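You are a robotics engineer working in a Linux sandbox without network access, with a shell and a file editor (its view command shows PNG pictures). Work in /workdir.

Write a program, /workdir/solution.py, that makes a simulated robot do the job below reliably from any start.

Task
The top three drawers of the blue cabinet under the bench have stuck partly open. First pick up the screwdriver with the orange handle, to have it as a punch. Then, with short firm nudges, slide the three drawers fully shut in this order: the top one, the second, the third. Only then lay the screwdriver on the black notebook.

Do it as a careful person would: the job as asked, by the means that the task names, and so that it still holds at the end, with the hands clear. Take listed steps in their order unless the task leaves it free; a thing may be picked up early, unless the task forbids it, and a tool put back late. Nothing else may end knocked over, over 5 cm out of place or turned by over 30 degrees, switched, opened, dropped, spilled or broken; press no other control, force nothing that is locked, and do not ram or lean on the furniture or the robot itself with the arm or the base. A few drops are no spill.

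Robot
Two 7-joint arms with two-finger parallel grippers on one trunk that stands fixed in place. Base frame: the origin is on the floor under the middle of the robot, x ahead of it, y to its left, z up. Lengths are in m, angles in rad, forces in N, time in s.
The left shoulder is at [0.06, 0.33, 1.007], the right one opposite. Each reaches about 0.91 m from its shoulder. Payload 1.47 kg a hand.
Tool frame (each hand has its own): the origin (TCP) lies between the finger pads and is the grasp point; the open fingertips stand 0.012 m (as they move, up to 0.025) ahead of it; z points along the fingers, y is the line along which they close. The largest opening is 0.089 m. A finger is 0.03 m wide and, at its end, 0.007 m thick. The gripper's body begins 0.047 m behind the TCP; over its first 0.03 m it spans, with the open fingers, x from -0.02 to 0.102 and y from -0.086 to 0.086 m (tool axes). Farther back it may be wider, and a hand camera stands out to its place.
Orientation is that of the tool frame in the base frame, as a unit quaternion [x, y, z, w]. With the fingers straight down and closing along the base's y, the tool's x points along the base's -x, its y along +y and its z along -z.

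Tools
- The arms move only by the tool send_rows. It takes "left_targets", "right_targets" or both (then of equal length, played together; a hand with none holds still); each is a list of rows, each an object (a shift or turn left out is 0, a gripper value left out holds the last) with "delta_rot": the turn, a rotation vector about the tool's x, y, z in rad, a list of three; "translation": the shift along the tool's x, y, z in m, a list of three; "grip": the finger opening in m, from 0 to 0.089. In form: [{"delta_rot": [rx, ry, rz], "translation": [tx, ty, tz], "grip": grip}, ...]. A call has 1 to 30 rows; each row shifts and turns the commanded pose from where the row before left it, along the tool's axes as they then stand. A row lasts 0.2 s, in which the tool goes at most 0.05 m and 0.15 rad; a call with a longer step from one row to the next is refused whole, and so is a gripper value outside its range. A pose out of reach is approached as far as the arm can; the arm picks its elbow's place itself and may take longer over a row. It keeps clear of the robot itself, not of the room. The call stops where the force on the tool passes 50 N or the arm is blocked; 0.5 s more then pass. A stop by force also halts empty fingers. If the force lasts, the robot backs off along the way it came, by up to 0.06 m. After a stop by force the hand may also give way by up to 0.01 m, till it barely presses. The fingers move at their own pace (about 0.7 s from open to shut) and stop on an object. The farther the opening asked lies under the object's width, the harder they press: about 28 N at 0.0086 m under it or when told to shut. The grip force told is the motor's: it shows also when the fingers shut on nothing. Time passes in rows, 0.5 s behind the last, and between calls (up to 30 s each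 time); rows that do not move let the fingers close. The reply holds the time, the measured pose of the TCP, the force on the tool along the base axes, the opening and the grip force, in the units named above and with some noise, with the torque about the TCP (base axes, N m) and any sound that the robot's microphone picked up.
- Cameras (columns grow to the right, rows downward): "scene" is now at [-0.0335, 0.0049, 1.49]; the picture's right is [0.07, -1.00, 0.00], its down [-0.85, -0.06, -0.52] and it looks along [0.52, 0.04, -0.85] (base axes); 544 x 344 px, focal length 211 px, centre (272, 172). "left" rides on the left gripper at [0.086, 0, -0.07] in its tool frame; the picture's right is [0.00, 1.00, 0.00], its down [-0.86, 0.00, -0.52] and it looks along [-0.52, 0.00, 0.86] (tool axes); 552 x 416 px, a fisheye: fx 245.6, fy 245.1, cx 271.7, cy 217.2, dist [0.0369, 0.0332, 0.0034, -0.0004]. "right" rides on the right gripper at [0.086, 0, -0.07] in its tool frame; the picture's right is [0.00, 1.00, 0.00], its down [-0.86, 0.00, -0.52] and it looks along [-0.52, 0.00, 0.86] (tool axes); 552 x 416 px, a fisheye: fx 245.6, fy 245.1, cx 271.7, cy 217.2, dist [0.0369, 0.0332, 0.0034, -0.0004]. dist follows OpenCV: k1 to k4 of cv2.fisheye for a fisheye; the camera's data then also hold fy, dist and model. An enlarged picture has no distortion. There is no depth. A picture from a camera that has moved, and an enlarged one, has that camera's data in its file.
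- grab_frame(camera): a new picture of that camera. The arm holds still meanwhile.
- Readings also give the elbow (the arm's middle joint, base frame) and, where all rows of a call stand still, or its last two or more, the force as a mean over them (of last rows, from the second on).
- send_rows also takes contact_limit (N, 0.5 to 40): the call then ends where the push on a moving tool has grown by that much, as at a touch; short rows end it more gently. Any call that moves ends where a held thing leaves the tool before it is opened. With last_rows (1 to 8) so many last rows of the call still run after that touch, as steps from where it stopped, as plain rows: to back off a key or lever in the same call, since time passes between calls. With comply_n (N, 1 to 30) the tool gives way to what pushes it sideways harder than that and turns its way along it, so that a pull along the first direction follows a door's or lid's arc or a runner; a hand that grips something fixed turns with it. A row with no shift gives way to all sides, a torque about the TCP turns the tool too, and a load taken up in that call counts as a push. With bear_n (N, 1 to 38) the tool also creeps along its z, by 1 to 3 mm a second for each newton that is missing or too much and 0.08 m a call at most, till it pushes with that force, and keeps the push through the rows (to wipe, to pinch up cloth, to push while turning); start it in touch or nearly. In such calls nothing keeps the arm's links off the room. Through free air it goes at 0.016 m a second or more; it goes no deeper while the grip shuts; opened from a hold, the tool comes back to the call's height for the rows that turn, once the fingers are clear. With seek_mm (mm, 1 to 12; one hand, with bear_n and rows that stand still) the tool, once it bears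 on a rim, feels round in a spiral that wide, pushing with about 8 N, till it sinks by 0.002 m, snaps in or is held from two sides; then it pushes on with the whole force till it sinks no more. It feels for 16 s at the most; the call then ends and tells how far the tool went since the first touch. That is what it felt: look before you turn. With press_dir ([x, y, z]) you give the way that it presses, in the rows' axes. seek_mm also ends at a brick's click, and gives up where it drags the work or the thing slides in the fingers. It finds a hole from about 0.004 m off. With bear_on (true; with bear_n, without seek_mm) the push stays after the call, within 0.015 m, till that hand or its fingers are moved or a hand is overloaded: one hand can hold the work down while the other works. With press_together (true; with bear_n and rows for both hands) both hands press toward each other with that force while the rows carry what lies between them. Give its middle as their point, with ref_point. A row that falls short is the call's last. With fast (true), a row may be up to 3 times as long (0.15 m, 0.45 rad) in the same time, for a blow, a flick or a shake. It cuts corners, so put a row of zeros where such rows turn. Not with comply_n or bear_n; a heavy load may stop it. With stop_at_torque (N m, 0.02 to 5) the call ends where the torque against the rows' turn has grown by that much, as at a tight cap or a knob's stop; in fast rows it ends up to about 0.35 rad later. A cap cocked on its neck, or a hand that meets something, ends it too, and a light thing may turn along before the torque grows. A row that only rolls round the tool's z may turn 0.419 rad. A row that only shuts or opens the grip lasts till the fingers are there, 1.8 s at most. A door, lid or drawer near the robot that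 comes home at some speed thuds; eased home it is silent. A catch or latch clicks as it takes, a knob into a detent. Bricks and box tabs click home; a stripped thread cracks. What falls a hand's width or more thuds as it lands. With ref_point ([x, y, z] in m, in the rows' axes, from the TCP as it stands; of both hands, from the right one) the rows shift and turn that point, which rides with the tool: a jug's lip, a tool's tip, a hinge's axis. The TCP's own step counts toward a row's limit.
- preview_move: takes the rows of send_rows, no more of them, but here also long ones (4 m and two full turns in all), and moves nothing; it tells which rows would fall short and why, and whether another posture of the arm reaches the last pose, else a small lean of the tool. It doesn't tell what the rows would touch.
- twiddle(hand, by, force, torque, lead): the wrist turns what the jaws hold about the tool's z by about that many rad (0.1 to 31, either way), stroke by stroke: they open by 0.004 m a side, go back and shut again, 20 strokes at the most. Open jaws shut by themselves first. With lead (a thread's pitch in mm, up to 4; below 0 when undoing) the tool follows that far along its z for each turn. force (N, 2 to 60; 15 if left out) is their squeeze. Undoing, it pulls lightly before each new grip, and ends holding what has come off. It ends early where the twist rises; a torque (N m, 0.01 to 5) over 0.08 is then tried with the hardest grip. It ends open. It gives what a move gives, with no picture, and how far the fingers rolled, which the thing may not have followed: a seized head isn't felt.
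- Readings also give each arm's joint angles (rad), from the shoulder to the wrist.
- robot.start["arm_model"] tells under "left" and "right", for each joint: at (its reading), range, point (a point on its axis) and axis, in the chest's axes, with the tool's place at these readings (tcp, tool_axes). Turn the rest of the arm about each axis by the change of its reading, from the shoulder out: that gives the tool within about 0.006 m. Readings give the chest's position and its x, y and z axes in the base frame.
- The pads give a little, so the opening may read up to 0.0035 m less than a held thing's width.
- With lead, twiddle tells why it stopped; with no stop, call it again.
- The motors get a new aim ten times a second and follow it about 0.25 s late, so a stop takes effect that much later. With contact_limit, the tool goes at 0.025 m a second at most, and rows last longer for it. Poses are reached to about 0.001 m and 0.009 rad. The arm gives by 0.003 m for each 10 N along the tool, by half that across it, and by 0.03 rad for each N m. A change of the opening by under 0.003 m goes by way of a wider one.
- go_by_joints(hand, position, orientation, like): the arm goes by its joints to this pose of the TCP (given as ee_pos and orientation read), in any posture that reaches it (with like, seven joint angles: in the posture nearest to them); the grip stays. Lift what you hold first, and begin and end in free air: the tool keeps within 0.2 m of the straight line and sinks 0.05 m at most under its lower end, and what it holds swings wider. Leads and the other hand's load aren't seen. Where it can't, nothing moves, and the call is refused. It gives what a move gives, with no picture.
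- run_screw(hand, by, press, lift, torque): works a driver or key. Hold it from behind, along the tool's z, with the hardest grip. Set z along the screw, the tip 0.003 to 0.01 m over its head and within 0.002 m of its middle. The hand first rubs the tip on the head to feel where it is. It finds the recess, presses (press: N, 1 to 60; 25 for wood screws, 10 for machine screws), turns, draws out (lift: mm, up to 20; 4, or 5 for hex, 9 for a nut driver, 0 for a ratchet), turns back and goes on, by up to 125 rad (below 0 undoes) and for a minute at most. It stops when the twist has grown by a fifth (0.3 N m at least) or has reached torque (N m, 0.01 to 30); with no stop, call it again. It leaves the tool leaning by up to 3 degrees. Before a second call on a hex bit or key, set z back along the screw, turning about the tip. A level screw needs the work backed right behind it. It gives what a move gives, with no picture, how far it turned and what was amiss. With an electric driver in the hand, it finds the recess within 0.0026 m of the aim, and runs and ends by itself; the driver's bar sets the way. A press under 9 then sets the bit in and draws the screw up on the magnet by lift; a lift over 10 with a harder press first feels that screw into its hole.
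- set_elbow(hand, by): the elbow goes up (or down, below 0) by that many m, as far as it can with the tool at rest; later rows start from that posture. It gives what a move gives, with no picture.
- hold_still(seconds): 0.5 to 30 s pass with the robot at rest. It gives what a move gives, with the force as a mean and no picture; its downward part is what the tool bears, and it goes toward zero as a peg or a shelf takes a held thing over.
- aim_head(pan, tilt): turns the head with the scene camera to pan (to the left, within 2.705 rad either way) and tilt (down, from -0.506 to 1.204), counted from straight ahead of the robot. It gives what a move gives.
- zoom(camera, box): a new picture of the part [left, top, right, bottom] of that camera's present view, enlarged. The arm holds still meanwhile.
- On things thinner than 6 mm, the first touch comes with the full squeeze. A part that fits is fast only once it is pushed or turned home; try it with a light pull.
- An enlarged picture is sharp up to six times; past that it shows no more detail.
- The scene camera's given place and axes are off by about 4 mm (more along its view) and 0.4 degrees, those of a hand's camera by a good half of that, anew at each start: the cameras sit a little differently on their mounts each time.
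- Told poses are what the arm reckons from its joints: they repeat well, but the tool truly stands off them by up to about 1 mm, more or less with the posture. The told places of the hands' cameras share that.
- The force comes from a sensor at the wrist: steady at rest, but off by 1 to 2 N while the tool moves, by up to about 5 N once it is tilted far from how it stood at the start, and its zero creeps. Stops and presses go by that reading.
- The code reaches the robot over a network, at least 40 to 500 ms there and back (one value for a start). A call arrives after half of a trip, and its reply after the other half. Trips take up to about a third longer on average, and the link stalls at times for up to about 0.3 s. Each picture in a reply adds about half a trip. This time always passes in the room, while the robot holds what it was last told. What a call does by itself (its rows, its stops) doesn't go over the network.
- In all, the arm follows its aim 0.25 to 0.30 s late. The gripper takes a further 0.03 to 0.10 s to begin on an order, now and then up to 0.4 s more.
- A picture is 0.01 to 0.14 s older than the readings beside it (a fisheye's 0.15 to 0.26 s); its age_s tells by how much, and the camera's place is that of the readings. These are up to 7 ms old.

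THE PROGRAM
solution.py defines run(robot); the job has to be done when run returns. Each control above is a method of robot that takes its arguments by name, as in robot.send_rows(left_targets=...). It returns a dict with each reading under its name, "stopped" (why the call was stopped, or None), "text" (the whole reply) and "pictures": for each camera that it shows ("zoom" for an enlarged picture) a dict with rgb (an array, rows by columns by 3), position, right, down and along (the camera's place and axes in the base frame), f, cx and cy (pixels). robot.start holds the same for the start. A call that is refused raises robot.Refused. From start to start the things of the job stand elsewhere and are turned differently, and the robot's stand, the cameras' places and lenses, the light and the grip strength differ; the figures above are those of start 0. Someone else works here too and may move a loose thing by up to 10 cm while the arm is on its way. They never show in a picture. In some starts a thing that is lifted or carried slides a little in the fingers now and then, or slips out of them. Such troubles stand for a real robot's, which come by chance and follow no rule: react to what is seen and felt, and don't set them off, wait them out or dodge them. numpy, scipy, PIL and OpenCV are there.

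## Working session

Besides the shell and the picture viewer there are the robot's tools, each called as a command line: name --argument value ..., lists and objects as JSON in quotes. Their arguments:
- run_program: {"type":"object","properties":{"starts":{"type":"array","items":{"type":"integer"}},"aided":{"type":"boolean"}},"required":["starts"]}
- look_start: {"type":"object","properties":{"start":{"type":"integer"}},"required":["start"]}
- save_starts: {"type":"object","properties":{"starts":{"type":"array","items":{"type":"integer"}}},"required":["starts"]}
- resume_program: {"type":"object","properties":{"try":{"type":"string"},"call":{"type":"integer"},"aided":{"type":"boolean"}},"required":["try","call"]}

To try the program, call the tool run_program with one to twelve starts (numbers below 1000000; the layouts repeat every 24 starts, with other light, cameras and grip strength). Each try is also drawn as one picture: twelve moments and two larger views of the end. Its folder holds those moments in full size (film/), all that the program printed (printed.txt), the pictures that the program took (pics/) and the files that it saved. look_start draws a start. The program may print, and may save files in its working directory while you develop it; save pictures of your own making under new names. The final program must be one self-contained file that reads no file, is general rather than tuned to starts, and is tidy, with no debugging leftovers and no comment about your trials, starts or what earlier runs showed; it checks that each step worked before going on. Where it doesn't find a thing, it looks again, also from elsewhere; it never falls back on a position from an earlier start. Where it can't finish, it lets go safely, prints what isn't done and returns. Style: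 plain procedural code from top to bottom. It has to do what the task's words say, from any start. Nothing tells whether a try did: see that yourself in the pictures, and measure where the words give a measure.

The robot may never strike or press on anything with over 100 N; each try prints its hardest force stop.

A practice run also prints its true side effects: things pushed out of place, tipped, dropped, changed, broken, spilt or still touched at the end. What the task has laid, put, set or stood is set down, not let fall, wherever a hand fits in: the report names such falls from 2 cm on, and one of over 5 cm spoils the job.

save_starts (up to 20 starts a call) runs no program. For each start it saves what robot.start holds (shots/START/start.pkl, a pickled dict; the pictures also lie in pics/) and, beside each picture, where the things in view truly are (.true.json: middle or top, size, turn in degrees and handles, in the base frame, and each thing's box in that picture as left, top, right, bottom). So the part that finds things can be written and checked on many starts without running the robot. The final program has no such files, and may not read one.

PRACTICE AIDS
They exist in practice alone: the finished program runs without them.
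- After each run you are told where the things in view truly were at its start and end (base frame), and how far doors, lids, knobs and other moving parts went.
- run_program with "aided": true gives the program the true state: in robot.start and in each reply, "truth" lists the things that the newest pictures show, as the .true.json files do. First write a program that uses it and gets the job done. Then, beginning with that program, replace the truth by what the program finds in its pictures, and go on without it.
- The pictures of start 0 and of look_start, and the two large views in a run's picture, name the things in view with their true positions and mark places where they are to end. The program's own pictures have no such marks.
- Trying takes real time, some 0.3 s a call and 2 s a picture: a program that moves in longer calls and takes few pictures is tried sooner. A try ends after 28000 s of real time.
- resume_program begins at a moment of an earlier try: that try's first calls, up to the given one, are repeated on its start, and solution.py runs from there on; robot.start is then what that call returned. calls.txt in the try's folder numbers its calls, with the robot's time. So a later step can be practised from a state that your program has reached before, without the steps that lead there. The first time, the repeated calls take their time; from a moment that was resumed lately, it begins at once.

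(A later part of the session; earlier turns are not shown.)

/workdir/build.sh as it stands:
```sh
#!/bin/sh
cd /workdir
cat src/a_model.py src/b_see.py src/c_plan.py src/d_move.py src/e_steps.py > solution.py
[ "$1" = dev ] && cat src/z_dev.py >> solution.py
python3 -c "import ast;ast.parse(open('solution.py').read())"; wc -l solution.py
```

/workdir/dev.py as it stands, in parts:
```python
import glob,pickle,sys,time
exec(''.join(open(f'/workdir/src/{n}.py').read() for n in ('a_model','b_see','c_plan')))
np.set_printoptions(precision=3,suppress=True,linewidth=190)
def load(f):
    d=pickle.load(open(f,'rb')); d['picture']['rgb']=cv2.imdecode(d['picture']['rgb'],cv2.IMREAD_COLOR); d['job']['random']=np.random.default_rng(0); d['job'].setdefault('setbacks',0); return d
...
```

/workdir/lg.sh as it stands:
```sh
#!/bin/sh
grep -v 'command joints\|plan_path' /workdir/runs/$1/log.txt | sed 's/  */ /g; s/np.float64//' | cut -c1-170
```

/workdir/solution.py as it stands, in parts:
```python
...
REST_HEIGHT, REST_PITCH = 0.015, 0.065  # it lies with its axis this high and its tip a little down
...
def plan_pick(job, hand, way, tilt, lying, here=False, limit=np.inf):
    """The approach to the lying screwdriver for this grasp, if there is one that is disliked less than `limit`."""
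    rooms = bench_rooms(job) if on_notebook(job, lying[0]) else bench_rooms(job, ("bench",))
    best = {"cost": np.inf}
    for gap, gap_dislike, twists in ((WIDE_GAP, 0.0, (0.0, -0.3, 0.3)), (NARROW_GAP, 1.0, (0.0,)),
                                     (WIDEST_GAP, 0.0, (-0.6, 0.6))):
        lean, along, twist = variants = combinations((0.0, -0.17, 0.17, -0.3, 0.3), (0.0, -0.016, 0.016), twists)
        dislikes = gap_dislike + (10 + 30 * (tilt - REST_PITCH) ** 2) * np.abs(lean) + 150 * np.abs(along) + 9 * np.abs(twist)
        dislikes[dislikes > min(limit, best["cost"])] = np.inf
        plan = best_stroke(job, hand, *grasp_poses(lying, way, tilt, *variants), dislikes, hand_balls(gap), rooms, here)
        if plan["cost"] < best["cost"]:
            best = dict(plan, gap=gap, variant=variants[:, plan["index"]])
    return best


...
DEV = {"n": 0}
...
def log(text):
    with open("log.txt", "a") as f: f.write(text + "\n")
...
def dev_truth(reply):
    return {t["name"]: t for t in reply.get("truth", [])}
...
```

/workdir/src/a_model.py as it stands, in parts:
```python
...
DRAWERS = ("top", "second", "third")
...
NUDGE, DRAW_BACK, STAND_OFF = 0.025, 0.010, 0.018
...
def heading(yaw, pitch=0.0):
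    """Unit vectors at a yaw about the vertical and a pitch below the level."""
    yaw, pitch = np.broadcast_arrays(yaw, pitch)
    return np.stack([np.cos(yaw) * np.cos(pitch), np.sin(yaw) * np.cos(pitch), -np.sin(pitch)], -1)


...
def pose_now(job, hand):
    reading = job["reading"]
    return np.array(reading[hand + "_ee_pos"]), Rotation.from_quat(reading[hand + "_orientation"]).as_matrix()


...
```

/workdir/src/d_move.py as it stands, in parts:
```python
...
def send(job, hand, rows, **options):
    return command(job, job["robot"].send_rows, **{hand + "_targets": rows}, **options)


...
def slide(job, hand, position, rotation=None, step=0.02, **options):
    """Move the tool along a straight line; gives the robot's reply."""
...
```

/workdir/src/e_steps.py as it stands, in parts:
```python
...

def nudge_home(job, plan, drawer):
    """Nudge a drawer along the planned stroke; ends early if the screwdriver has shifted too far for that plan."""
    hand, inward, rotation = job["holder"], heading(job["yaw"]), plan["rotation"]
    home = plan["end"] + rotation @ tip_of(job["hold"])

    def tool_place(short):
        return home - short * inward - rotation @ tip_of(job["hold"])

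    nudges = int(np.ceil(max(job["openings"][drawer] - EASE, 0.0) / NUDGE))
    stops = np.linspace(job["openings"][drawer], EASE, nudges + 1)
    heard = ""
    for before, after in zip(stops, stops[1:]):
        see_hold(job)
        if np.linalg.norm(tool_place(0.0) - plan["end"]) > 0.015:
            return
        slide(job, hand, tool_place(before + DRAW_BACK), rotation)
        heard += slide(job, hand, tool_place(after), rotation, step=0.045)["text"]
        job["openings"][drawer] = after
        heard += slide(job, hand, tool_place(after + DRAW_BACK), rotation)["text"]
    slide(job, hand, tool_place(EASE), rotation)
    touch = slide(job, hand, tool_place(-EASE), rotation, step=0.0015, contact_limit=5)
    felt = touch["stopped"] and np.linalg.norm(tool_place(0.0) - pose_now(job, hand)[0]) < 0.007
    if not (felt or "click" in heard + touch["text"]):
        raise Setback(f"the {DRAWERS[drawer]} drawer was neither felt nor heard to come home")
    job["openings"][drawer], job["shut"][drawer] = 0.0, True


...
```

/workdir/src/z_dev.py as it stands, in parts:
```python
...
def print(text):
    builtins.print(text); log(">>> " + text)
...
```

```bash
cd /workdir && python3 - <<'E'
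def sub(f,a,b):
    s=open(f).read(); assert s.count(a)==1,(f,a,s.count(a)); open(f,'w').write(s.replace(a,b))
A,B,C,D,Ee=[f'src/{n}.py' for n in ('a_model','b_see','c_plan','d_move','e_steps')]
sub(Ee,'''        heard += slide(job, hand, tool_place(after), rotation, step=0.045)["text"]
        job["openings"][drawer] = after
        heard += slide(job, hand, tool_place(after + DRAW_BACK), rotation)["text"]
''','''        heard += nudge(job, hand, before - after)["text"]
        job["openings"][drawer] = after
''')
sub(Ee,'''def nudge_home(job, plan, drawer):''','''def nudge(job, hand, length):
    """One short push toward the cabinet and back off the lip; a faster one would set the drawer's contents rolling."""
    inward = heading(job["yaw"]) @ pose_now(job, hand)[1]
    push = (DRAW_BACK + length) / 2
    return send(job, hand, [{"translation": (step * inward).tolist()} for step in (push, push, 0.0, -DRAW_BACK)])


def nudge_home(job, plan, drawer):''')
E
./build.sh dev
cat > t_mark.py <<'E'
from dev import *
for r in sorted(sum((glob.glob(f'runs/{p}') for p in sys.argv[1].split(',')),[])):
    out={};first={}
    for f in sorted(glob.glob(r+'/look*')):
        d=pickle.load(open(f,'rb')); T=d['truth']
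        if not T: continue
        for name in sys.argv[2:] or ['marker pen','paint brush','masking tape','pliers','hex key','magnifying glass']:
            if name in T:
                m=T[name]; t=min((T[k+' drawer cabinet drawer'] for k in DRAWERS),key=lambda t:abs(t['centre'][2]-m['centre'][2]))
                n=-np.array(t['axis']); A=np.array([n,[-n[1],n[0],0],[0,0,1]]); p=A@(np.array(m['centre'])-t['centre'])*1000
                if name not in first: first[name]=p,m['yaw']; out[name]=[f"[{name} {t['name'][:3]} {p[0]:.0f}]"]
                s=f"{t['now']*1000:.0f}:{(p-first[name][0])[0]:.0f}"+(f"/{m['yaw']-first[name][1]:.0f}deg" if abs(m['yaw']-first[name][1])>3 else '')
                if s!=out[name][-1]: out[name].append(s)
    print(r[5:],*sum(out.values(),[]))
E
python3 t_mark.py '016*,017*' 'paint brush' 'masking tape' pliers 'magnifying glass' 'hex key' | cut -c1-260
```

```text
1262 solution.py
016_start1 [magnifying glass top -76] 80:0 54:0 31:0 -0:3 0:3 [hex key top -86] 80:0 54:-1 31:-2 -0:-2 0:-2 [paint brush sec -18] 100:0 [pliers sec -16] 100:0 [masking tape thi 12] 120:0 96:-0 73:-1 53:-1 30:-1
016_start10 [pliers sec -16] 100:0
016_start12 [magnifying glass top -64] 80:0 57:-2 34:-4 -0:-3 0:-3 [pliers sec -16] 100:0 58:1 33:-0 [hex key top -74] 80:0 57:0 34:-1 -0:-0 0:-0
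016_start13 [magnifying glass top -49] 80:0 61:-0 37:-1 -0:1 [hex key top -59] 80:0 61:0 37:-1 -0:1 [pliers sec -16] 100:0
016_start15
016_start16 [pliers sec -16] 100:0 78:1 54:1 32:1
016_start3 [masking tape thi 12] 120:0
016_start4 [magnifying glass top -18] 80:0
016_start5 [pliers sec -16] 100:0
016_start6 [hex key top 96] 80:0 53:0 32:0 [paint brush sec -18] 100:0 76:0 55:-1 30:-1 -0:-2 [magnifying glass top 106] 80:0 [masking tape thi 12] 120:0 101:0 73:-1 56:-1 30:-2 [pliers sec -16] 100:0
016_start8 [pliers sec -16] 100:0 75:1 31:1
016_start9 [pliers sec -16] 100:0 72:-0 49:-0 28:1
017_start0 [magnifying glass top -18] 80:0 59:-4 35:-6 -0:-8 0:-8 [paint brush sec -18] 100:0 [masking tape thi 11] 120:0
017_start11 [magnifying glass top -18] 80:0 51:-2 31:-4 0:-1 [hex key top -28] 80:0 51:0 31:-1 0:0 [pliers sec -16] 100:0
017_start15 [magnifying glass top -18] 80:0 52:-1 30:-4 -0:-3 [pliers sec -16] 100:0
017_start16 [pliers sec -16] 100:0 83:-0 52:1 32:-0 [paint brush sec -18] 52:0 32:0
017_start17 [magnifying glass top -68] 80:0 53:-2 31:-5 -0:-2 0:-2 [hex key top -78] 80:0 53:-1 31:-2 -0:1 0:1 [pliers sec -16] 30:0
017_start18 [paint brush sec -18] 100:0 [pliers sec -16] 100:0 80:0 56:0 34:1 [magnifying glass top 93] 32:0
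017_start2 [pliers sec -16] 100:0
017_start20 [magnifying glass top -74] 80:0 53:-1 33:-3 0:1 [pliers sec -16] 100:0 [hex key top -87] 0:0
017_start21 [pliers sec -16] 100:0 60:1 44:-0 20:-0
017_start22 [magnifying glass top -18] 80:0 53:-1 31:-6 -0:-2 0:-2 [hex key top -28] 80:0 53:-1 31:-3 0:-1 [paint brush sec -18] 100:0 [masking tape thi 12] 120:0
017_start23 [paint brush sec -18] 100:0 [masking tape thi 12] 120:0
017_start4 [magnifying glass top -18] 80:0 51:0 28:-1 -0:0 0:0 [hex key top -28] 80:0 51:0 28:0 0:1 [pliers sec -16] 100:0 75:1 53:-0 31:-0 [paint brush sec -18] 100:0
```

run_program --starts '[20,1,17,12]' --aided true

```text
start 20: the program ran to its end; ended at 131 s after 91 calls; force stops 0; side effects: none; picture: runs/018_start20/film.png
truly, at the start (base frame, m): cross screwdriver middle [0.673, -0.321, 0.915], turned 97.0 degrees; top drawer cabinet drawer middle [0.693, -0.1, 0.706], slid to 0.08 (shut 0.0, open 0.375); second drawer cabinet drawer middle [0.673, -0.1, 0.634], slid to 0.1 (shut 0.0, open 0.375); third drawer cabinet drawer middle [0.653, -0.1, 0.562], slid to 0.12 (shut 0.0, open 0.375); notebook middle [0.7, 0.29, 0.906], turned 64.0 degrees
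truly, at the end (base frame, m): cross screwdriver middle [0.665, 0.288, 0.928], turned 34.0 degrees; top drawer cabinet drawer middle [0.773, -0.1, 0.706], slid to -0.0 (shut 0.0, open 0.375); second drawer cabinet drawer middle [0.773, -0.1, 0.634], slid to -0.0 (shut 0.0, open 0.375); third drawer cabinet drawer middle [0.773, -0.1, 0.562], slid to -0.0 (shut 0.0, open 0.375); notebook middle [0.7, 0.29, 0.906], turned 64.0 degrees
truly, parts that move: top drawer cabinet drawer slides from 0 (shut) to 375 (open) mm: 80 at the start, 0 to 80 on the way, -0 at the end; second drawer cabinet drawer slides from 0 (shut) to 375 (open) mm: 100 at the start, -0 to 100 on the way, -0 at the end; third drawer cabinet drawer slides from 0 (shut) to 375 (open) mm: 120 at the start, 0 to 120 on the way, -0 at the end; bath timer dial turns from 0 (shut) to 90 (open) degrees: 0 at the start, 0 to 0 on the way, 0 at the end; bath start button slides from 0 (shut) to 4 (open) mm: -0 at the start, -0 to -0 on the way, -0 at the end; extractor switch turns from 0 (shut) to 90 (open) degrees: 0 at the start, 0 to 0 on the way, 0 at the end; parts scale tare button slides from 0 (shut) to 2 (open) mm: -0 at the start, -0 to -0 on the way, -0 at the end; gauge plunger slides from 0 (shut) to 25 (open) mm: -0 at the start, -0 to -0 on the way, -0 at the end
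Done: the three drawers are shut and the screwdriver lies on the notebook.

start 1: the program ran to its end; ended at 158 s after 100 calls; force stops 0; side effects: none; picture: runs/018_start1/film.png
truly, at the start (base frame, m): cross screwdriver middle [0.7, -0.204, 0.915], turned -68.0 degrees; top drawer cabinet drawer middle [0.693, 0.0, 0.706], slid to 0.08 (shut 0.0, open 0.375); second drawer cabinet drawer middle [0.673, 0.0, 0.634], slid to 0.1 (shut 0.0, open 0.375); third drawer cabinet drawer middle [0.653, 0.0, 0.562], slid to 0.12 (shut 0.0, open 0.375); notebook middle [0.658, 0.394, 0.906], turned -11.0 degrees
truly, at the end (base frame, m): cross screwdriver middle [0.664, 0.399, 0.928], turned -70.0 degrees; top drawer cabinet drawer middle [0.773, 0.0, 0.706], slid to -0.0 (shut 0.0, open 0.375); second drawer cabinet drawer middle [0.773, 0.0, 0.634], slid to -0.0 (shut 0.0, open 0.375); third drawer cabinet drawer middle [0.773, 0.0, 0.562], slid to -0.0 (shut 0.0, open 0.375); notebook middle [0.658, 0.394, 0.906], turned -11.0 degrees
truly, parts that move: top drawer cabinet drawer slides from 0 (shut) to 375 (open) mm: 80 at the start, 0 to 80 on the way, -0 at the end; second drawer cabinet drawer slides from 0 (shut) to 375 (open) mm: 100 at the start, -0 to 100 on the way, -0 at the end; third drawer cabinet drawer slides from 0 (shut) to 375 (open) mm: 120 at the start, 0 to 120 on the way, -0 at the end; bath start button slides from 0 (shut) to 4 (open) mm: -0 at the start, -0 to -0 on the way, -0 at the end; bath timer dial turns from 0 (shut) to 90 (open) degrees: 0 at the start, 0 to 0 on the way, 0 at the end; extractor switch turns from 0 (shut) to 90 (open) degrees: 0 at the start, 0 to 0 on the way, 0 at the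 end; start button slides from 0 (shut) to 4 (open) mm: -0 at the start, -0 to -0 on the way, -0 at the end; focus button slides from 0 (shut) to 4 (open) mm: -0 at the start, -0 to -0 on the way, -0 at the end
Trying again: the fingers did not come down round the handle.
Done: the three drawers are shut and the screwdriver lies on the notebook.

start 17: the program ran to its end; ended at 135 s after 91 calls; force stops 0; side effects: none; picture: runs/018_start17/film.png
truly, at the start (base frame, m): cross screwdriver middle [0.598, -0.358, 0.915], turned -153.0 degrees; top drawer cabinet drawer middle [0.593, -0.15, 0.706], slid to 0.08 (shut 0.0, open 0.375); second drawer cabinet drawer middle [0.573, -0.15, 0.634], slid to 0.1 (shut 0.0, open 0.375); third drawer cabinet drawer middle [0.553, -0.15, 0.562], slid to 0.12 (shut 0.0, open 0.375); notebook middle [0.646, -0.097, 0.906], turned 170.0 degrees
truly, at the end (base frame, m): cross screwdriver middle [0.646, -0.099, 0.928], turned -71.0 degrees; top drawer cabinet drawer middle [0.673, -0.15, 0.706], slid to -0.0 (shut 0.0, open 0.375); second drawer cabinet drawer middle [0.673, -0.15, 0.634], slid to -0.0 (shut 0.0, open 0.375); third drawer cabinet drawer middle [0.673, -0.15, 0.562], slid to -0.0 (shut 0.0, open 0.375); notebook middle [0.646, -0.097, 0.906], turned 170.0 degrees
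truly, parts that move: top drawer cabinet drawer slides from 0 (shut) to 375 (open) mm: 80 at the start, 0 to 80 on the way, -0 at the end; second drawer cabinet drawer slides from 0 (shut) to 375 (open) mm: 100 at the start, -0 to 100 on the way, -0 at the end; third drawer cabinet drawer slides from 0 (shut) to 375 (open) mm: 120 at the start, 0 to 120 on the way, -0 at the end; parts scale tare button slides from 0 (shut) to 2 (open) mm: -0 at the start, -0 to -0 on the way, -0 at the end; bath timer dial turns from 0 (shut) to 90 (open) degrees: 0 at the start, 0 to 0 on the way, 0 at the end; bath start button slides from 0 (shut) to 4 (open) mm: -0 at the start, -0 to -0 on the way, -0 at the end; gauge plunger slides from 0 (shut) to 25 (open) mm: -0 at the start, -0 to -0 on the way, -0 at the end; extractor switch turns from 0 (shut) to 90 (open) degrees: 0 at the start, 0 to 0 on the way, 0 at the end
Done: the three drawers are shut and the screwdriver lies on the notebook.

start 12: the program ran to its end; ended at 139 s after 91 calls; force stops 0; side effects: none; picture: runs/018_start12/film.png
truly, at the start (base frame, m): cross screwdriver middle [0.581, -0.298, 0.915], turned -173.0 degrees; top drawer cabinet drawer middle [0.593, -0.15, 0.706], slid to 0.08 (shut 0.0, open 0.375); second drawer cabinet drawer middle [0.573, -0.15, 0.634], slid to 0.1 (shut 0.0, open 0.375); third drawer cabinet drawer middle [0.553, -0.15, 0.562], slid to 0.12 (shut 0.0, open 0.375); notebook middle [0.571, 0.101, 0.906], turned 135.0 degrees
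truly, at the end (base frame, m): cross screwdriver middle [0.571, 0.104, 0.928], turned 15.0 degrees; top drawer cabinet drawer middle [0.673, -0.15, 0.706], slid to -0.0 (shut 0.0, open 0.375); second drawer cabinet drawer middle [0.673, -0.15, 0.634], slid to -0.0 (shut 0.0, open 0.375); third drawer cabinet drawer middle [0.673, -0.15, 0.562], slid to -0.0 (shut 0.0, open 0.375); notebook middle [0.571, 0.101, 0.906], turned 135.0 degrees
truly, parts that move: top drawer cabinet drawer slides from 0 (shut) to 375 (open) mm: 80 at the start, 0 to 80 on the way, -0 at the end; second drawer cabinet drawer slides from 0 (shut) to 375 (open) mm: 100 at the start, -0 to 100 on the way, -0 at the end; third drawer cabinet drawer slides from 0 (shut) to 375 (open) mm: 120 at the start, 0 to 120 on the way, -0 at the end; gauge plunger slides from 0 (shut) to 25 (open) mm: -0 at the start, -0 to -0 on the way, -0 at the end; emergency stop slides from 0 (shut) to 8 (open) mm: 0 at the start, 0 to 0 on the way, 0 at the end; bath timer dial turns from 0 (shut) to 90 (open) degrees: 0 at the start, 0 to 0 on the way, 0 at the end; bath start button slides from 0 (shut) to 4 (open) mm: -0 at the start, -0 to -0 on the way, -0 at the end; extractor switch turns from 0 (shut) to 90 (open) degrees: 0 at the start, 0 to 0 on the way, 0 at the end
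Done: the three drawers are shut and the screwdriver lies on the notebook.
```

```bash
cd /workdir && python3 t_mark.py '018*' 'marker pen'; for s in 20 1 17 12; do ./lg.sh 018_start$s | grep 'command\|plan_pick\|FAILED' | cut -c1-120; echo; done; for s in 11 23; do ./lg.sh 017_start$s | grep -B5 -A3 'shifted'; done
```

```text
018_start1 [marker pen top -86] 80:0 57:0 34:0 -0:2
018_start12 [marker pen top -74] 80:0 58:0 35:-0 -0:2
018_start17 [marker pen top -78] 80:0 56:0 33:-1 -0:3
018_start20 [marker pen top -88] 80:0 56:0 33:0 -0:2
[ 15.6 #1] plan_pick 1.05 gap 0.06 variant [0. 0. 0.] (0.0s)
[ 31.4 #2] command right [ 0.1 -0.273 0.93 ] F [-0.5, 0.8, -1.5] gap 0.06 (0.0s)
[ 53.2 #8] command right [-0.165 -0.258 0.734] F [0.2, 1.1, -2.1] gap 0.0336 heard: click (0.0s)
[ 56.7 #8] command right [-0.146 -0.258 0.733] F [-0.5, 1.0, -2.1] gap 0.0336 stopped in row 10 (0.0s)
[ 73.3 #12] command right [-0.165 -0.254 0.662] F [0.2, 1.0, -1.9] gap 0.0329 heard: click (0.0s)
[ 76.7 #12] command right [-0.146 -0.254 0.661] F [-0.6, 1.3, -1.9] gap 0.0329 stopped in row 10 (0.0s)
[ 94.8 #17] command right [-0.165 -0.245 0.593] F [0.1, 1.1, -2.4] gap 0.0324 heard: click (0.0s)
[ 98.2 #17] command right [-0.146 -0.245 0.591] F [-0.8, 1.1, -2.0] gap 0.0324 stopped in row 9 ( (0.0s)
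[ 121.5 #20] command right [0.034 0.363 0.944] F [0.4, -0.3, 1.5] gap 0.0315 stopped in row 13 (0.0s)

[ 30.2 #1] plan_pick 0.53 gap 0.06 variant [0. 0. 0.] (0.1s)
[ 44.3 #2] command left [ 0.101 -0.132 0.931] F [0.3, 0.1, -0.3] gap 0.0598 (0.0s)
[ 46.3 #4] plan_pick 0.79 gap 0.06 variant [0. 0. 0.] (0.1s)
[ 63.8 #5] command left [ 0.125 -0.18 0.928] F [0.5, 0.5, -0.1] gap 0.0598 (0.0s)
[ 83.9 #11] command left [-0.163 0.001 0.778] F [-0.7, 2.1, -2.1] gap 0.032 heard: click (0.0s)
[ 87.5 #11] command left [-0.144 0.001 0.776] F [-1.3, 1.5, -2.3] gap 0.032 stopped in row 10 (0.0s)
[ 107.2 #15] command left [-0.123 -0.018 0.752] F [-1.7, 1.5, -2.7] gap 0.0323 stopped in row 11 heard: click (0.0s)
[ 129.7 #20] command left [-0.115 -0.014 0.714] F [-0.6, 1.3, -1.6] gap 0.0323 heard: click (0.0s)
[ 133.7 #20] command left [-0.095 -0.015 0.714] F [-1.9, 1.0, -2.6] gap 0.0323 stopped in row 12 (0.0s)
[ 151.9 #23] command left [0.051 0.476 0.943] F [0.3, 0.5, 0.3] gap 0.032 stopped in row 14 (0.0s)

[ 8.9 #1] plan_pick 0.49 gap 0.06 variant [0. 0. 0.] (0.0s)
[ 24.2 #2] command right [ 0.167 -0.167 0.926] F [0.3, -0.2, 0.2] gap 0.0601 (0.0s)
[ 43.0 #8] command right [-0.153 0.01 0.779] F [0.4, -0.1, -0.9] gap 0.0335 heard: click (0.0s)
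[ 46.4 #8] command right [-0.135 0.01 0.778] F [-0.4, 0.2, -1.0] gap 0.0335 stopped in row 9 ( (0.0s)
[ 62.6 #12] command right [-0.135 -0.018 0.745] F [0.3, 0.4, -1.2] gap 0.0335 heard: click (0.0s)
[ 66.1 #12] command right [-0.117 -0.018 0.745] F [-1.5, 0.1, -1.2] gap 0.0335 stopped in row 10 (0.0s)
[ 104.4 #17] command right [-0.159 -0.19 0.594] F [-0.2, 0.1, -0.5] gap 0.0331 heard: click (0.0s)
[ 108.7 #17] command right [-0.139 -0.19 0.591] F [-0.7, -0.1, -0.8] gap 0.0331 stopped in row 10 (0.0s)
[ 129.4 #20] command right [0.146 0.118 0.939] F [0.0, -0.1, 0.1] gap 0.0331 stopped in row 14 (0.0s)

[ 9.2 #1] plan_pick 0.50 gap 0.06 variant [0. 0. 0.] (0.0s)
[ 24.2 #2] command right [ 0.16 -0.134 0.926] F [0.1, -0.1, 0.0] gap 0.06 (0.0s)
[ 45.0 #8] command right [-0.154 -0.006 0.777] F [2.7, 0.7, -2.4] gap 0.0333 heard: click (0.0s)
[ 48.8 #8] command right [-0.133 -0.006 0.778] F [1.9, 0.8, -2.9] gap 0.0333 stopped in row 11 (0.0s)
[ 69.5 #12] command right [-0.114 -0.019 0.747] F [0.9, 0.8, -2.2] gap 0.0333 stopped in row 11 heard: click (0.0s)
[ 107.9 #17] command right [-0.158 -0.188 0.592] F [4.1, 0.4, -2.0] gap 0.0333 heard: click (0.0s)
[ 112.0 #17] command right [-0.137 -0.188 0.591] F [2.8, 0.1, -1.7] gap 0.0333 stopped in row 11 (0.0s)
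[ 133.2 #20] command right [0.04 0.246 0.939] F [0.4, -0.4, 0.1] gap 0.0333 stopped in row 15 (0.0s)

[ 121.3 #18] go_to halved 2 (0.0s)
[ 122.9 #18] go_to halved 2 (0.0s)
[ 122.9 #18] travel right cost 4.28 at [0.092 0.406 1.031] q [0.709 0.876 0.055 0.658 0.181 1.353 0.37 ] (0.0s)
[ 122.9 #19] find_notebook [0.141 0.461 0.913] 9 err [1.441 0.375] 1.5 (1.1s)
[ 122.9 #20] find_hold mid [-3.458 0. 12.635] pitch 22.6 true mid [-3.546 0.129 13.165] pitch 22.6 y 0.00 0.0 -0.0 -0.0 (0.2s)
>>> Trying again: the notebook or the screwdriver has shifted.
[ 125.6 #20] travel right cost 0.48 at [0.086 0.415 1.03 ] q [ 0.828 0.757 -0.01 0.879 -0.034 1.179 0.128] (0.0s)
[ 125.6 #21] find_notebook [0.141 0.46 0.913] 9 err [ 1.362 -1.116] 0.6 (1.1s)
[ 125.6 #22] find_hold mid [-3.595 0. 13.913] pitch 21.9 true mid [-3.239 -0.176 14.532] pitch 22.5 y 0.00 0.0 -0.0 -0.0 (0.2s)
[ 121.5 #18] find_notebook [0.128 0.208 0.913] 1 err [-7.692 1.147] 0.2 (1.0s)
[ 121.5 #18] find_openings [ 0.002 -0.001 -0.001] eye [-0.251 0.05 1.249] origin [ 0.524 -0.104 0. ] yaw 0.32 (0.0s)
[ 129.2 #18] travel right cost 2.80 at [0.077 0.191 1.031] q [0.591 0.778 0.034 0.761 0.125 1.506 0.848] (0.0s)
[ 129.2 #19] find_notebook [0.135 0.205 0.913] 2 err [-0.028 -2.654] 1.2 (1.0s)
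[ 129.2 #20] find_hold mid [-1.357 0. 14.382] pitch 8.4 true mid [ 0.185 1.597 15.057] pitch 9.2 y 0.01 0.0 -0.0 -0.0 (0.2s)
>>> Trying again: the notebook or the screwdriver has shifted.
[ 133.4 #20] travel right cost 0.81 at [0.085 0.173 1.032] q [ 0.633 0.789 -0.001 0.727 -0.004 1.545 0.065] (0.0s)
[ 133.4 #21] find_notebook [0.138 0.204 0.913] 2 err [ 3.005 -3.641] 1.0 (1.0s)
[ 133.4 #22] find_hold mid [-1.795 0. 14.519] pitch 8.6 true mid [-1.901 2.144 15.302] pitch 9.3 y 0.00 0.0 -0.0 -0.0 (0.2s)
```

```bash
cd /workdir && cat > force_tail.py <<'E'

FORCED = {146: (50, None, None, None), -30: (-50, None, None, None), 29: (None, None, None, 0.6), -173: (40, 0.3, None, None),
          -153: (-40, 0.3, 0.016, None), -67: (None, 0.3, None, 0.3), 132: (0, None, 0.016, None), 74: (50, 0.17, 0.016, 0.6)}
_grasps, _run, _pick = grasps, run, pick_up
def grasps():
    f = DEV.get("force")
    return [g for g in _grasps() if not f or f[0] is None or abs(np.degrees(g[3] - REST_PITCH) - f[0]) < 1]
def dev_filter(dislikes, variants):
    f = DEV.get("force")
    for want, have in zip(f[1:] if f else (), variants):
        if want is not None: dislikes[np.abs(np.abs(have) - want) > 1e-6] = np.inf
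def pick_up(job):
    _pick(job); DEV["force"] = None
def run(robot):
    DEV["force"] = FORCED[round(dev_truth(robot.start)["cross screwdriver"]["yaw"])]; log(f"FORCE {DEV['force']}")
    _run(robot)
E
./build.sh dev; sed -i 's/^        dislikes\[dislikes > min(limit/        dev_filter(dislikes, variants)\n&/' solution.py; cat force_tail.py >> solution.py; grep -n dev_filter solution.py
```

```text
1262 solution.py
674:        dev_filter(dislikes, variants)
1271:def dev_filter(dislikes, variants):
```

run_program --starts '[4,9,11,12,17,21,8,10]' --aided true

```text
start 4: the program ran to its end; ended at 183 s after 133 calls; force stops 0; side effects: none; picture: runs/019_start4/film.png
truly, at the start (base frame, m): cross screwdriver middle [0.558, -0.235, 0.915], turned 146.0 degrees; top drawer cabinet drawer middle [0.593, -0.1, 0.706], slid to 0.08 (shut 0.0, open 0.375); second drawer cabinet drawer middle [0.573, -0.1, 0.634], slid to 0.1 (shut 0.0, open 0.375); third drawer cabinet drawer middle [0.553, -0.1, 0.562], slid to 0.12 (shut 0.0, open 0.375); notebook middle [0.6, 0.159, 0.906], turned -174.0 degrees
truly, at the end (base frame, m): cross screwdriver middle [0.595, 0.161, 0.928], turned 65.0 degrees; top drawer cabinet drawer middle [0.673, -0.1, 0.706], slid to -0.0 (shut 0.0, open 0.375); second drawer cabinet drawer middle [0.673, -0.1, 0.634], slid to -0.0 (shut 0.0, open 0.375); third drawer cabinet drawer middle [0.673, -0.1, 0.562], slid to -0.0 (shut 0.0, open 0.375); notebook middle [0.6, 0.159, 0.906], turned -174.0 degrees
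truly, parts that move: top drawer cabinet drawer slides from 0 (shut) to 375 (open) mm: 80 at the start, 0 to 80 on the way, -0 at the end; second drawer cabinet drawer slides from 0 (shut) to 375 (open) mm: 100 at the start, 0 to 100 on the way, -0 at the end; third drawer cabinet drawer slides from 0 (shut) to 375 (open) mm: 120 at the start, 0 to 120 on the way, -0 at the end; bath timer dial turns from 0 (shut) to 90 (open) degrees: 0 at the start, 0 to 0 on the way, 0 at the end; parts scale tare button slides from 0 (shut) to 2 (open) mm: -0 at the start, -0 to -0 on the way, -0 at the end; bath start button slides from 0 (shut) to 4 (open) mm: -0 at the start, -0 to -0 on the way, -0 at the end; extractor switch turns from 0 (shut) to 90 (open) degrees: 0 at the start, 0 to 0 on the way, 0 at the end; gauge plunger slides from 0 (shut) to 25 (open) mm: -0 at the start, -0 to -0 on the way, -0 at the end
Trying again: the fingers did not close on the handle.
Trying again: the fingers did not close on the handle.
Trying again: the fingers did not close on the handle.
Trying again: the fingers did not close on the handle.
Done: the three drawers are shut and the screwdriver lies on the notebook.

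start 9: the program ran to its end; ended at 183 s after 126 calls; force stops 0; side effects: none; picture: runs/019_start9/film.png
truly, at the start (base frame, m): cross screwdriver middle [0.621, -0.011, 0.915], turned -30.0 degrees; top drawer cabinet drawer middle [0.593, -0.1, 0.706], slid to 0.08 (shut 0.0, open 0.375); second drawer cabinet drawer middle [0.573, -0.1, 0.634], slid to 0.1 (shut 0.0, open 0.375); third drawer cabinet drawer middle [0.553, -0.1, 0.562], slid to 0.12 (shut 0.0, open 0.375); notebook middle [0.56, 0.195, 0.906], turned -176.0 degrees
truly, at the end (base frame, m): cross screwdriver middle [0.566, 0.191, 0.925], turned 57.0 degrees; top drawer cabinet drawer middle [0.673, -0.1, 0.706], slid to -0.0 (shut 0.0, open 0.375); second drawer cabinet drawer middle [0.673, -0.1, 0.634], slid to -0.0 (shut 0.0, open 0.375); third drawer cabinet drawer middle [0.673, -0.1, 0.562], slid to -0.0 (shut 0.0, open 0.375); notebook middle [0.56, 0.195, 0.906], turned -176.0 degrees
truly, parts that move: top drawer cabinet drawer slides from 0 (shut) to 375 (open) mm: 80 at the start, 0 to 80 on the way, -0 at the end; second drawer cabinet drawer slides from 0 (shut) to 375 (open) mm: 100 at the start, 0 to 100 on the way, -0 at the end; third drawer cabinet drawer slides from 0 (shut) to 375 (open) mm: 120 at the start, 0 to 120 on the way, -0 at the end; gauge plunger slides from 0 (shut) to 25 (open) mm: -0 at the start, -0 to -0 on the way, -0 at the end; emergency stop slides from 0 (shut) to 8 (open) mm: 0 at the start, 0 to 0 on the way, 0 at the end; reset button slides from 0 (shut) to 4 (open) mm: -0 at the start, -0 to -0 on the way, -0 at the end; main switch turns from 0 (shut) to 90 (open) degrees: 90 at the start, 90 to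 90 on the way, 90 at the end; park button slides from 0 (shut) to 4 (open) mm: -0 at the start, -0 to -0 on the way, -0 at the end
Trying again: the screwdriver slipped out of the fingers.
Done: the three drawers are shut and the screwdriver lies on the notebook.

start 11: the program ran to its end; ended at 165 s after 110 calls; force stops 0; side effects: none; picture: runs/019_start11/film.png
truly, at the start (base frame, m): cross screwdriver middle [0.62, -0.1, 0.915], turned 29.0 degrees; top drawer cabinet drawer middle [0.593, -0.2, 0.706], slid to 0.08 (shut 0.0, open 0.375); second drawer cabinet drawer middle [0.573, -0.2, 0.634], slid to 0.1 (shut 0.0, open 0.375); third drawer cabinet drawer middle [0.553, -0.2, 0.562], slid to 0.12 (shut 0.0, open 0.375); notebook middle [0.621, 0.25, 0.906], turned -82.0 degrees
truly, at the end (base frame, m): cross screwdriver middle [0.622, 0.25, 0.928], turned 39.0 degrees; top drawer cabinet drawer middle [0.673, -0.2, 0.706], slid to -0.0 (shut 0.0, open 0.375); second drawer cabinet drawer middle [0.673, -0.2, 0.634], slid to -0.0 (shut 0.0, open 0.375); third drawer cabinet drawer middle [0.673, -0.2, 0.562], slid to -0.0 (shut 0.0, open 0.375); notebook middle [0.622, 0.25, 0.906], turned -82.0 degrees
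truly, parts that move: top drawer cabinet drawer slides from 0 (shut) to 375 (open) mm: 80 at the start, 0 to 80 on the way, -0 at the end; second drawer cabinet drawer slides from 0 (shut) to 375 (open) mm: 100 at the start, -0 to 100 on the way, -0 at the end; third drawer cabinet drawer slides from 0 (shut) to 375 (open) mm: 120 at the start, 0 to 120 on the way, -0 at the end; gauge plunger slides from 0 (shut) to 25 (open) mm: -0 at the start, -0 to -0 on the way, -0 at the end; emergency stop slides from 0 (shut) to 8 (open) mm: 0 at the start, 0 to 0 on the way, 0 at the end; reset button slides from 0 (shut) to 4 (open) mm: -0 at the start, -0 to -0 on the way, -0 at the end; main switch turns from 0 (shut) to 90 (open) degrees: 90 at the start, 90 to 90 on the way, 90 at the end; park button slides from 0 (shut) to 4 (open) mm: -0 at the start, -0 to -0 on the way, -0 at the end
Trying again: the fingers did not come down round the handle.
Trying again: the notebook or the screwdriver has shifted.
Done: the three drawers are shut and the screwdriver lies on the notebook.

start 12: the program ran to its end; ended at 29 s after 17 calls; force stops 0; side effects: none; picture: runs/019_start12/film.png
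truly, at the start (base frame, m): cross screwdriver middle [0.581, -0.298, 0.915], turned -173.0 degrees; top drawer cabinet drawer middle [0.593, -0.15, 0.706], slid to 0.08 (shut 0.0, open 0.375); second drawer cabinet drawer middle [0.573, -0.15, 0.634], slid to 0.1 (shut 0.0, open 0.375); third drawer cabinet drawer middle [0.553, -0.15, 0.562], slid to 0.12 (shut 0.0, open 0.375); notebook middle [0.571, 0.101, 0.906], turned 135.0 degrees
truly, at the end (base frame, m): cross screwdriver middle [0.581, -0.298, 0.915], turned -173.0 degrees; top drawer cabinet drawer middle [0.593, -0.15, 0.706], slid to 0.08 (shut 0.0, open 0.375); second drawer cabinet drawer middle [0.573, -0.15, 0.634], slid to 0.1 (shut 0.0, open 0.375); third drawer cabinet drawer middle [0.553, -0.15, 0.562], slid to 0.12 (shut 0.0, open 0.375); notebook middle [0.571, 0.101, 0.906], turned 135.0 degrees
truly, parts that move: top drawer cabinet drawer slides from 0 (shut) to 375 (open) mm: 80 at the start, 80 to 80 on the way, 80 at the end; second drawer cabinet drawer slides from 0 (shut) to 375 (open) mm: 100 at the start, 100 to 100 on the way, 100 at the end; third drawer cabinet drawer slides from 0 (shut) to 375 (open) mm: 120 at the start, 120 to 120 on the way, 120 at the end
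Trying again: no grasp reaches the screwdriver.
Trying again: no grasp reaches the screwdriver.
Trying again: no grasp reaches the screwdriver.
Trying again: no grasp reaches the screwdriver.
Trying again: no grasp reaches the screwdriver.
Trying again: no grasp reaches the screwdriver.
Trying again: no grasp reaches the screwdriver.
Stopped, as too many steps went wrong. Not done: shutting the top drawer, shutting the second drawer, shutting the third drawer, laying the screwdriver on the notebook.

start 17: the program ran to its end; ended at 178 s after 115 calls; force stops 0; side effects: none; picture: runs/019_start17/film.png
truly, at the start (base frame, m): cross screwdriver middle [0.598, -0.358, 0.915], turned -153.0 degrees; top drawer cabinet drawer middle [0.593, -0.15, 0.706], slid to 0.08 (shut 0.0, open 0.375); second drawer cabinet drawer middle [0.573, -0.15, 0.634], slid to 0.1 (shut 0.0, open 0.375); third drawer cabinet drawer middle [0.553, -0.15, 0.562], slid to 0.12 (shut 0.0, open 0.375); notebook middle [0.646, -0.097, 0.906], turned 170.0 degrees
truly, at the end (base frame, m): cross screwdriver middle [0.641, -0.1, 0.928], turned -70.0 degrees; top drawer cabinet drawer middle [0.673, -0.15, 0.706], slid to -0.0 (shut 0.0, open 0.375); second drawer cabinet drawer middle [0.673, -0.15, 0.634], slid to -0.0 (shut 0.0, open 0.375); third drawer cabinet drawer middle [0.673, -0.15, 0.562], slid to -0.0 (shut 0.0, open 0.375); notebook middle [0.646, -0.097, 0.906], turned 170.0 degrees
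truly, parts that move: top drawer cabinet drawer slides from 0 (shut) to 375 (open) mm: 80 at the start, 0 to 80 on the way, -0 at the end; second drawer cabinet drawer slides from 0 (shut) to 375 (open) mm: 100 at the start, -0 to 100 on the way, -0 at the end; third drawer cabinet drawer slides from 0 (shut) to 375 (open) mm: 120 at the start, 0 to 120 on the way, -0 at the end; bath timer dial turns from 0 (shut) to 90 (open) degrees: 0 at the start, 0 to 0 on the way, 0 at the end; parts scale tare button slides from 0 (shut) to 2 (open) mm: -0 at the start, -0 to -0 on the way, -0 at the end; bath start button slides from 0 (shut) to 4 (open) mm: -0 at the start, -0 to -0 on the way, -0 at the end; extractor switch turns from 0 (shut) to 90 (open) degrees: 0 at the start, 0 to 0 on the way, 0 at the end; gauge plunger slides from 0 (shut) to 25 (open) mm: -0 at the start, -0 to -0 on the way, -0 at the end
Done: the three drawers are shut and the screwdriver lies on the notebook.

start 21: the program ran to its end; ended at 163 s after 103 calls; force stops 0; side effects: none; picture: runs/019_start21/film.png
truly, at the start (base frame, m): cross screwdriver middle [0.553, -0.133, 0.915], turned -67.0 degrees; top drawer cabinet drawer middle [0.593, -0.1, 0.706], slid to 0.08 (shut 0.0, open 0.375); second drawer cabinet drawer middle [0.573, -0.1, 0.634], slid to 0.1 (shut 0.0, open 0.375); third drawer cabinet drawer middle [0.553, -0.1, 0.562], slid to 0.12 (shut 0.0, open 0.375); notebook middle [0.657, 0.128, 0.906], turned 14.0 degrees; gauge plunger middle [0.821, -0.005, 1.088], slid to -0.0 (shut 0.0, open 0.025)
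truly, at the end (base frame, m): cross screwdriver middle [0.656, 0.128, 0.928], turned -106.0 degrees; top drawer cabinet drawer middle [0.673, -0.1, 0.706], slid to -0.0 (shut 0.0, open 0.375); second drawer cabinet drawer middle [0.673, -0.1, 0.634], slid to -0.0 (shut 0.0, open 0.375); third drawer cabinet drawer middle [0.673, -0.1, 0.562], slid to -0.0 (shut 0.0, open 0.375); notebook middle [0.657, 0.128, 0.906], turned 14.0 degrees
truly, parts that move: top drawer cabinet drawer slides from 0 (shut) to 375 (open) mm: 80 at the start, 0 to 80 on the way, -0 at the end; second drawer cabinet drawer slides from 0 (shut) to 375 (open) mm: 100 at the start, 0 to 100 on the way, -0 at the end; third drawer cabinet drawer slides from 0 (shut) to 375 (open) mm: 120 at the start, 0 to 120 on the way, -0 at the end; gauge plunger slides from 0 (shut) to 25 (open) mm: -0 at the start, -0 to -0 on the way, -0 at the end; extractor switch turns from 0 (shut) to 90 (open) degrees: 0 at the start, 0 to 0 on the way, 0 at the end; start button slides from 0 (shut) to 4 (open) mm: -0 at the start, -0 to -0 on the way, -0 at the end; emergency stop slides from 0 (shut) to 8 (open) mm: 0 at the start, 0 to 0 on the way, 0 at the end; reset button slides from 0 (shut) to 4 (open) mm: -0 at the start, -0 to -0 on the way, -0 at the end
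Done: the three drawers are shut and the screwdriver lies on the notebook.

start 8: the program ran to its end; ended at 98 s after 50 calls; force stops 0; side effects: screwdriver on the floor; screwdriver was dropped, not set down; picture: runs/019_start8/film.png
truly, at the start (base frame, m): cross screwdriver middle [0.564, -0.057, 0.915], turned 132.0 degrees; top drawer cabinet drawer middle [0.593, -0.1, 0.706], slid to 0.08 (shut 0.0, open 0.375); second drawer cabinet drawer middle [0.573, -0.1, 0.634], slid to 0.1 (shut 0.0, open 0.375); third drawer cabinet drawer middle [0.553, -0.1, 0.562], slid to 0.12 (shut 0.0, open 0.375); notebook middle [0.571, 0.329, 0.906], turned -35.0 degrees
truly, at the end (base frame, m): cross screwdriver middle [0.153, -0.076, 0.124], turned 175.0 degrees; top drawer cabinet drawer middle [0.593, -0.1, 0.706], slid to 0.08 (shut 0.0, open 0.375); second drawer cabinet drawer middle [0.573, -0.1, 0.634], slid to 0.1 (shut 0.0, open 0.375); third drawer cabinet drawer middle [0.553, -0.1, 0.562], slid to 0.12 (shut 0.0, open 0.375); notebook middle [0.571, 0.329, 0.906], turned -35.0 degrees
truly, parts that move: top drawer cabinet drawer slides from 0 (shut) to 375 (open) mm: 80 at the start, 80 to 80 on the way, 80 at the end; second drawer cabinet drawer slides from 0 (shut) to 375 (open) mm: 100 at the start, 100 to 100 on the way, 100 at the end; third drawer cabinet drawer slides from 0 (shut) to 375 (open) mm: 120 at the start, 120 to 120 on the way, 120 at the end; reset button slides from 0 (shut) to 4 (open) mm: -0 at the start, -0 to -0 on the way, -0 at the end; park button slides from 0 (shut) to 4 (open) mm: -0 at the start, -0 to -0 on the way, -0 at the end; emergency stop slides from 0 (shut) to 8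 (open) mm: 0 at the start, 0 to 0 on the way, 0 at the end; extractor switch turns from 0 (shut) to 90 (open) degrees: 0 at the start, 0 to 0 on the way, 0 at the end; bath start button slides from 0 (shut) to 4 (open) mm: -0 at the start, -0 to -0 on the way, -0 at the end
Trying again: the screwdriver slipped out of the fingers.
Stopped, as the screwdriver could not be found. Not done: shutting the top drawer, shutting the second drawer, shutting the third drawer, laying the screwdriver on the notebook.

start 10: the program ran to its end; ended at 247 s after 164 calls; force stops 0; side effects: none; picture: runs/019_start10/film.png
truly, at the start (base frame, m): cross screwdriver middle [0.636, -0.279, 0.915], turned 74.0 degrees; top drawer cabinet drawer middle [0.593, -0.15, 0.706], slid to 0.08 (shut 0.0, open 0.375); second drawer cabinet drawer middle [0.573, -0.15, 0.634], slid to 0.1 (shut 0.0, open 0.375); third drawer cabinet drawer middle [0.553, -0.15, 0.562], slid to 0.12 (shut 0.0, open 0.375); notebook middle [0.617, 0.172, 0.906], turned 119.0 degrees; emergency stop middle [0.8, 0.084, 0.984], slid to 0.0 (shut 0.0, open 0.008); reset button middle [0.795, 0.164, 0.962], slid to -0.0 (shut 0.0, open 0.004); gauge plunger middle [0.821, -0.055, 1.088], slid to -0.0 (shut 0.0, open 0.025)
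truly, at the end (base frame, m): cross screwdriver middle [0.561, -0.392, 0.908], turned -96.0 degrees; top drawer cabinet drawer middle [0.593, -0.15, 0.706], slid to 0.08 (shut 0.0, open 0.375); second drawer cabinet drawer middle [0.573, -0.15, 0.634], slid to 0.1 (shut 0.0, open 0.375); third drawer cabinet drawer middle [0.553, -0.15, 0.562], slid to 0.12 (shut 0.0, open 0.375); notebook middle [0.617, 0.172, 0.906], turned 119.0 degrees
truly, parts that move: top drawer cabinet drawer slides from 0 (shut) to 375 (open) mm: 80 at the start, 80 to 80 on the way, 80 at the end; second drawer cabinet drawer slides from 0 (shut) to 375 (open) mm: 100 at the start, 100 to 100 on the way, 100 at the end; third drawer cabinet drawer slides from 0 (shut) to 375 (open) mm: 120 at the start, 120 to 120 on the way, 120 at the end; emergency stop slides from 0 (shut) to 8 (open) mm: 0 at the start, 0 to 0 on the way, 0 at the end; reset button slides from 0 (shut) to 4 (open) mm: -0 at the start, -0 to -0 on the way, -0 at the end; gauge plunger slides from 0 (shut) to 25 (open) mm: -0 at the start, -0 to -0 on the way, -0 at the end; park button slides from 0 (shut) to 4 (open) mm: -0 at the start, -0 to -0 on the way, -0 at the end; focus button slides from 0 (shut) to 4 (open) mm: -0 at the start, -0 to -0 on the way, -0 at the end
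Trying again: the top drawer was neither felt nor heard to come home.
Trying again: the top drawer was neither felt nor heard to come home.
Trying again: the top drawer was neither felt nor heard to come home.
Trying again: the top drawer was neither felt nor heard to come home.
Trying again: the top drawer was neither felt nor heard to come home.
Trying again: the top drawer was neither felt nor heard to come home.
Trying again: the top drawer was neither felt nor heard to come home.
Stopped, as too many steps went wrong. Not done: shutting the top drawer, shutting the second drawer, shutting the third drawer, laying the screwdriver on the notebook.
```

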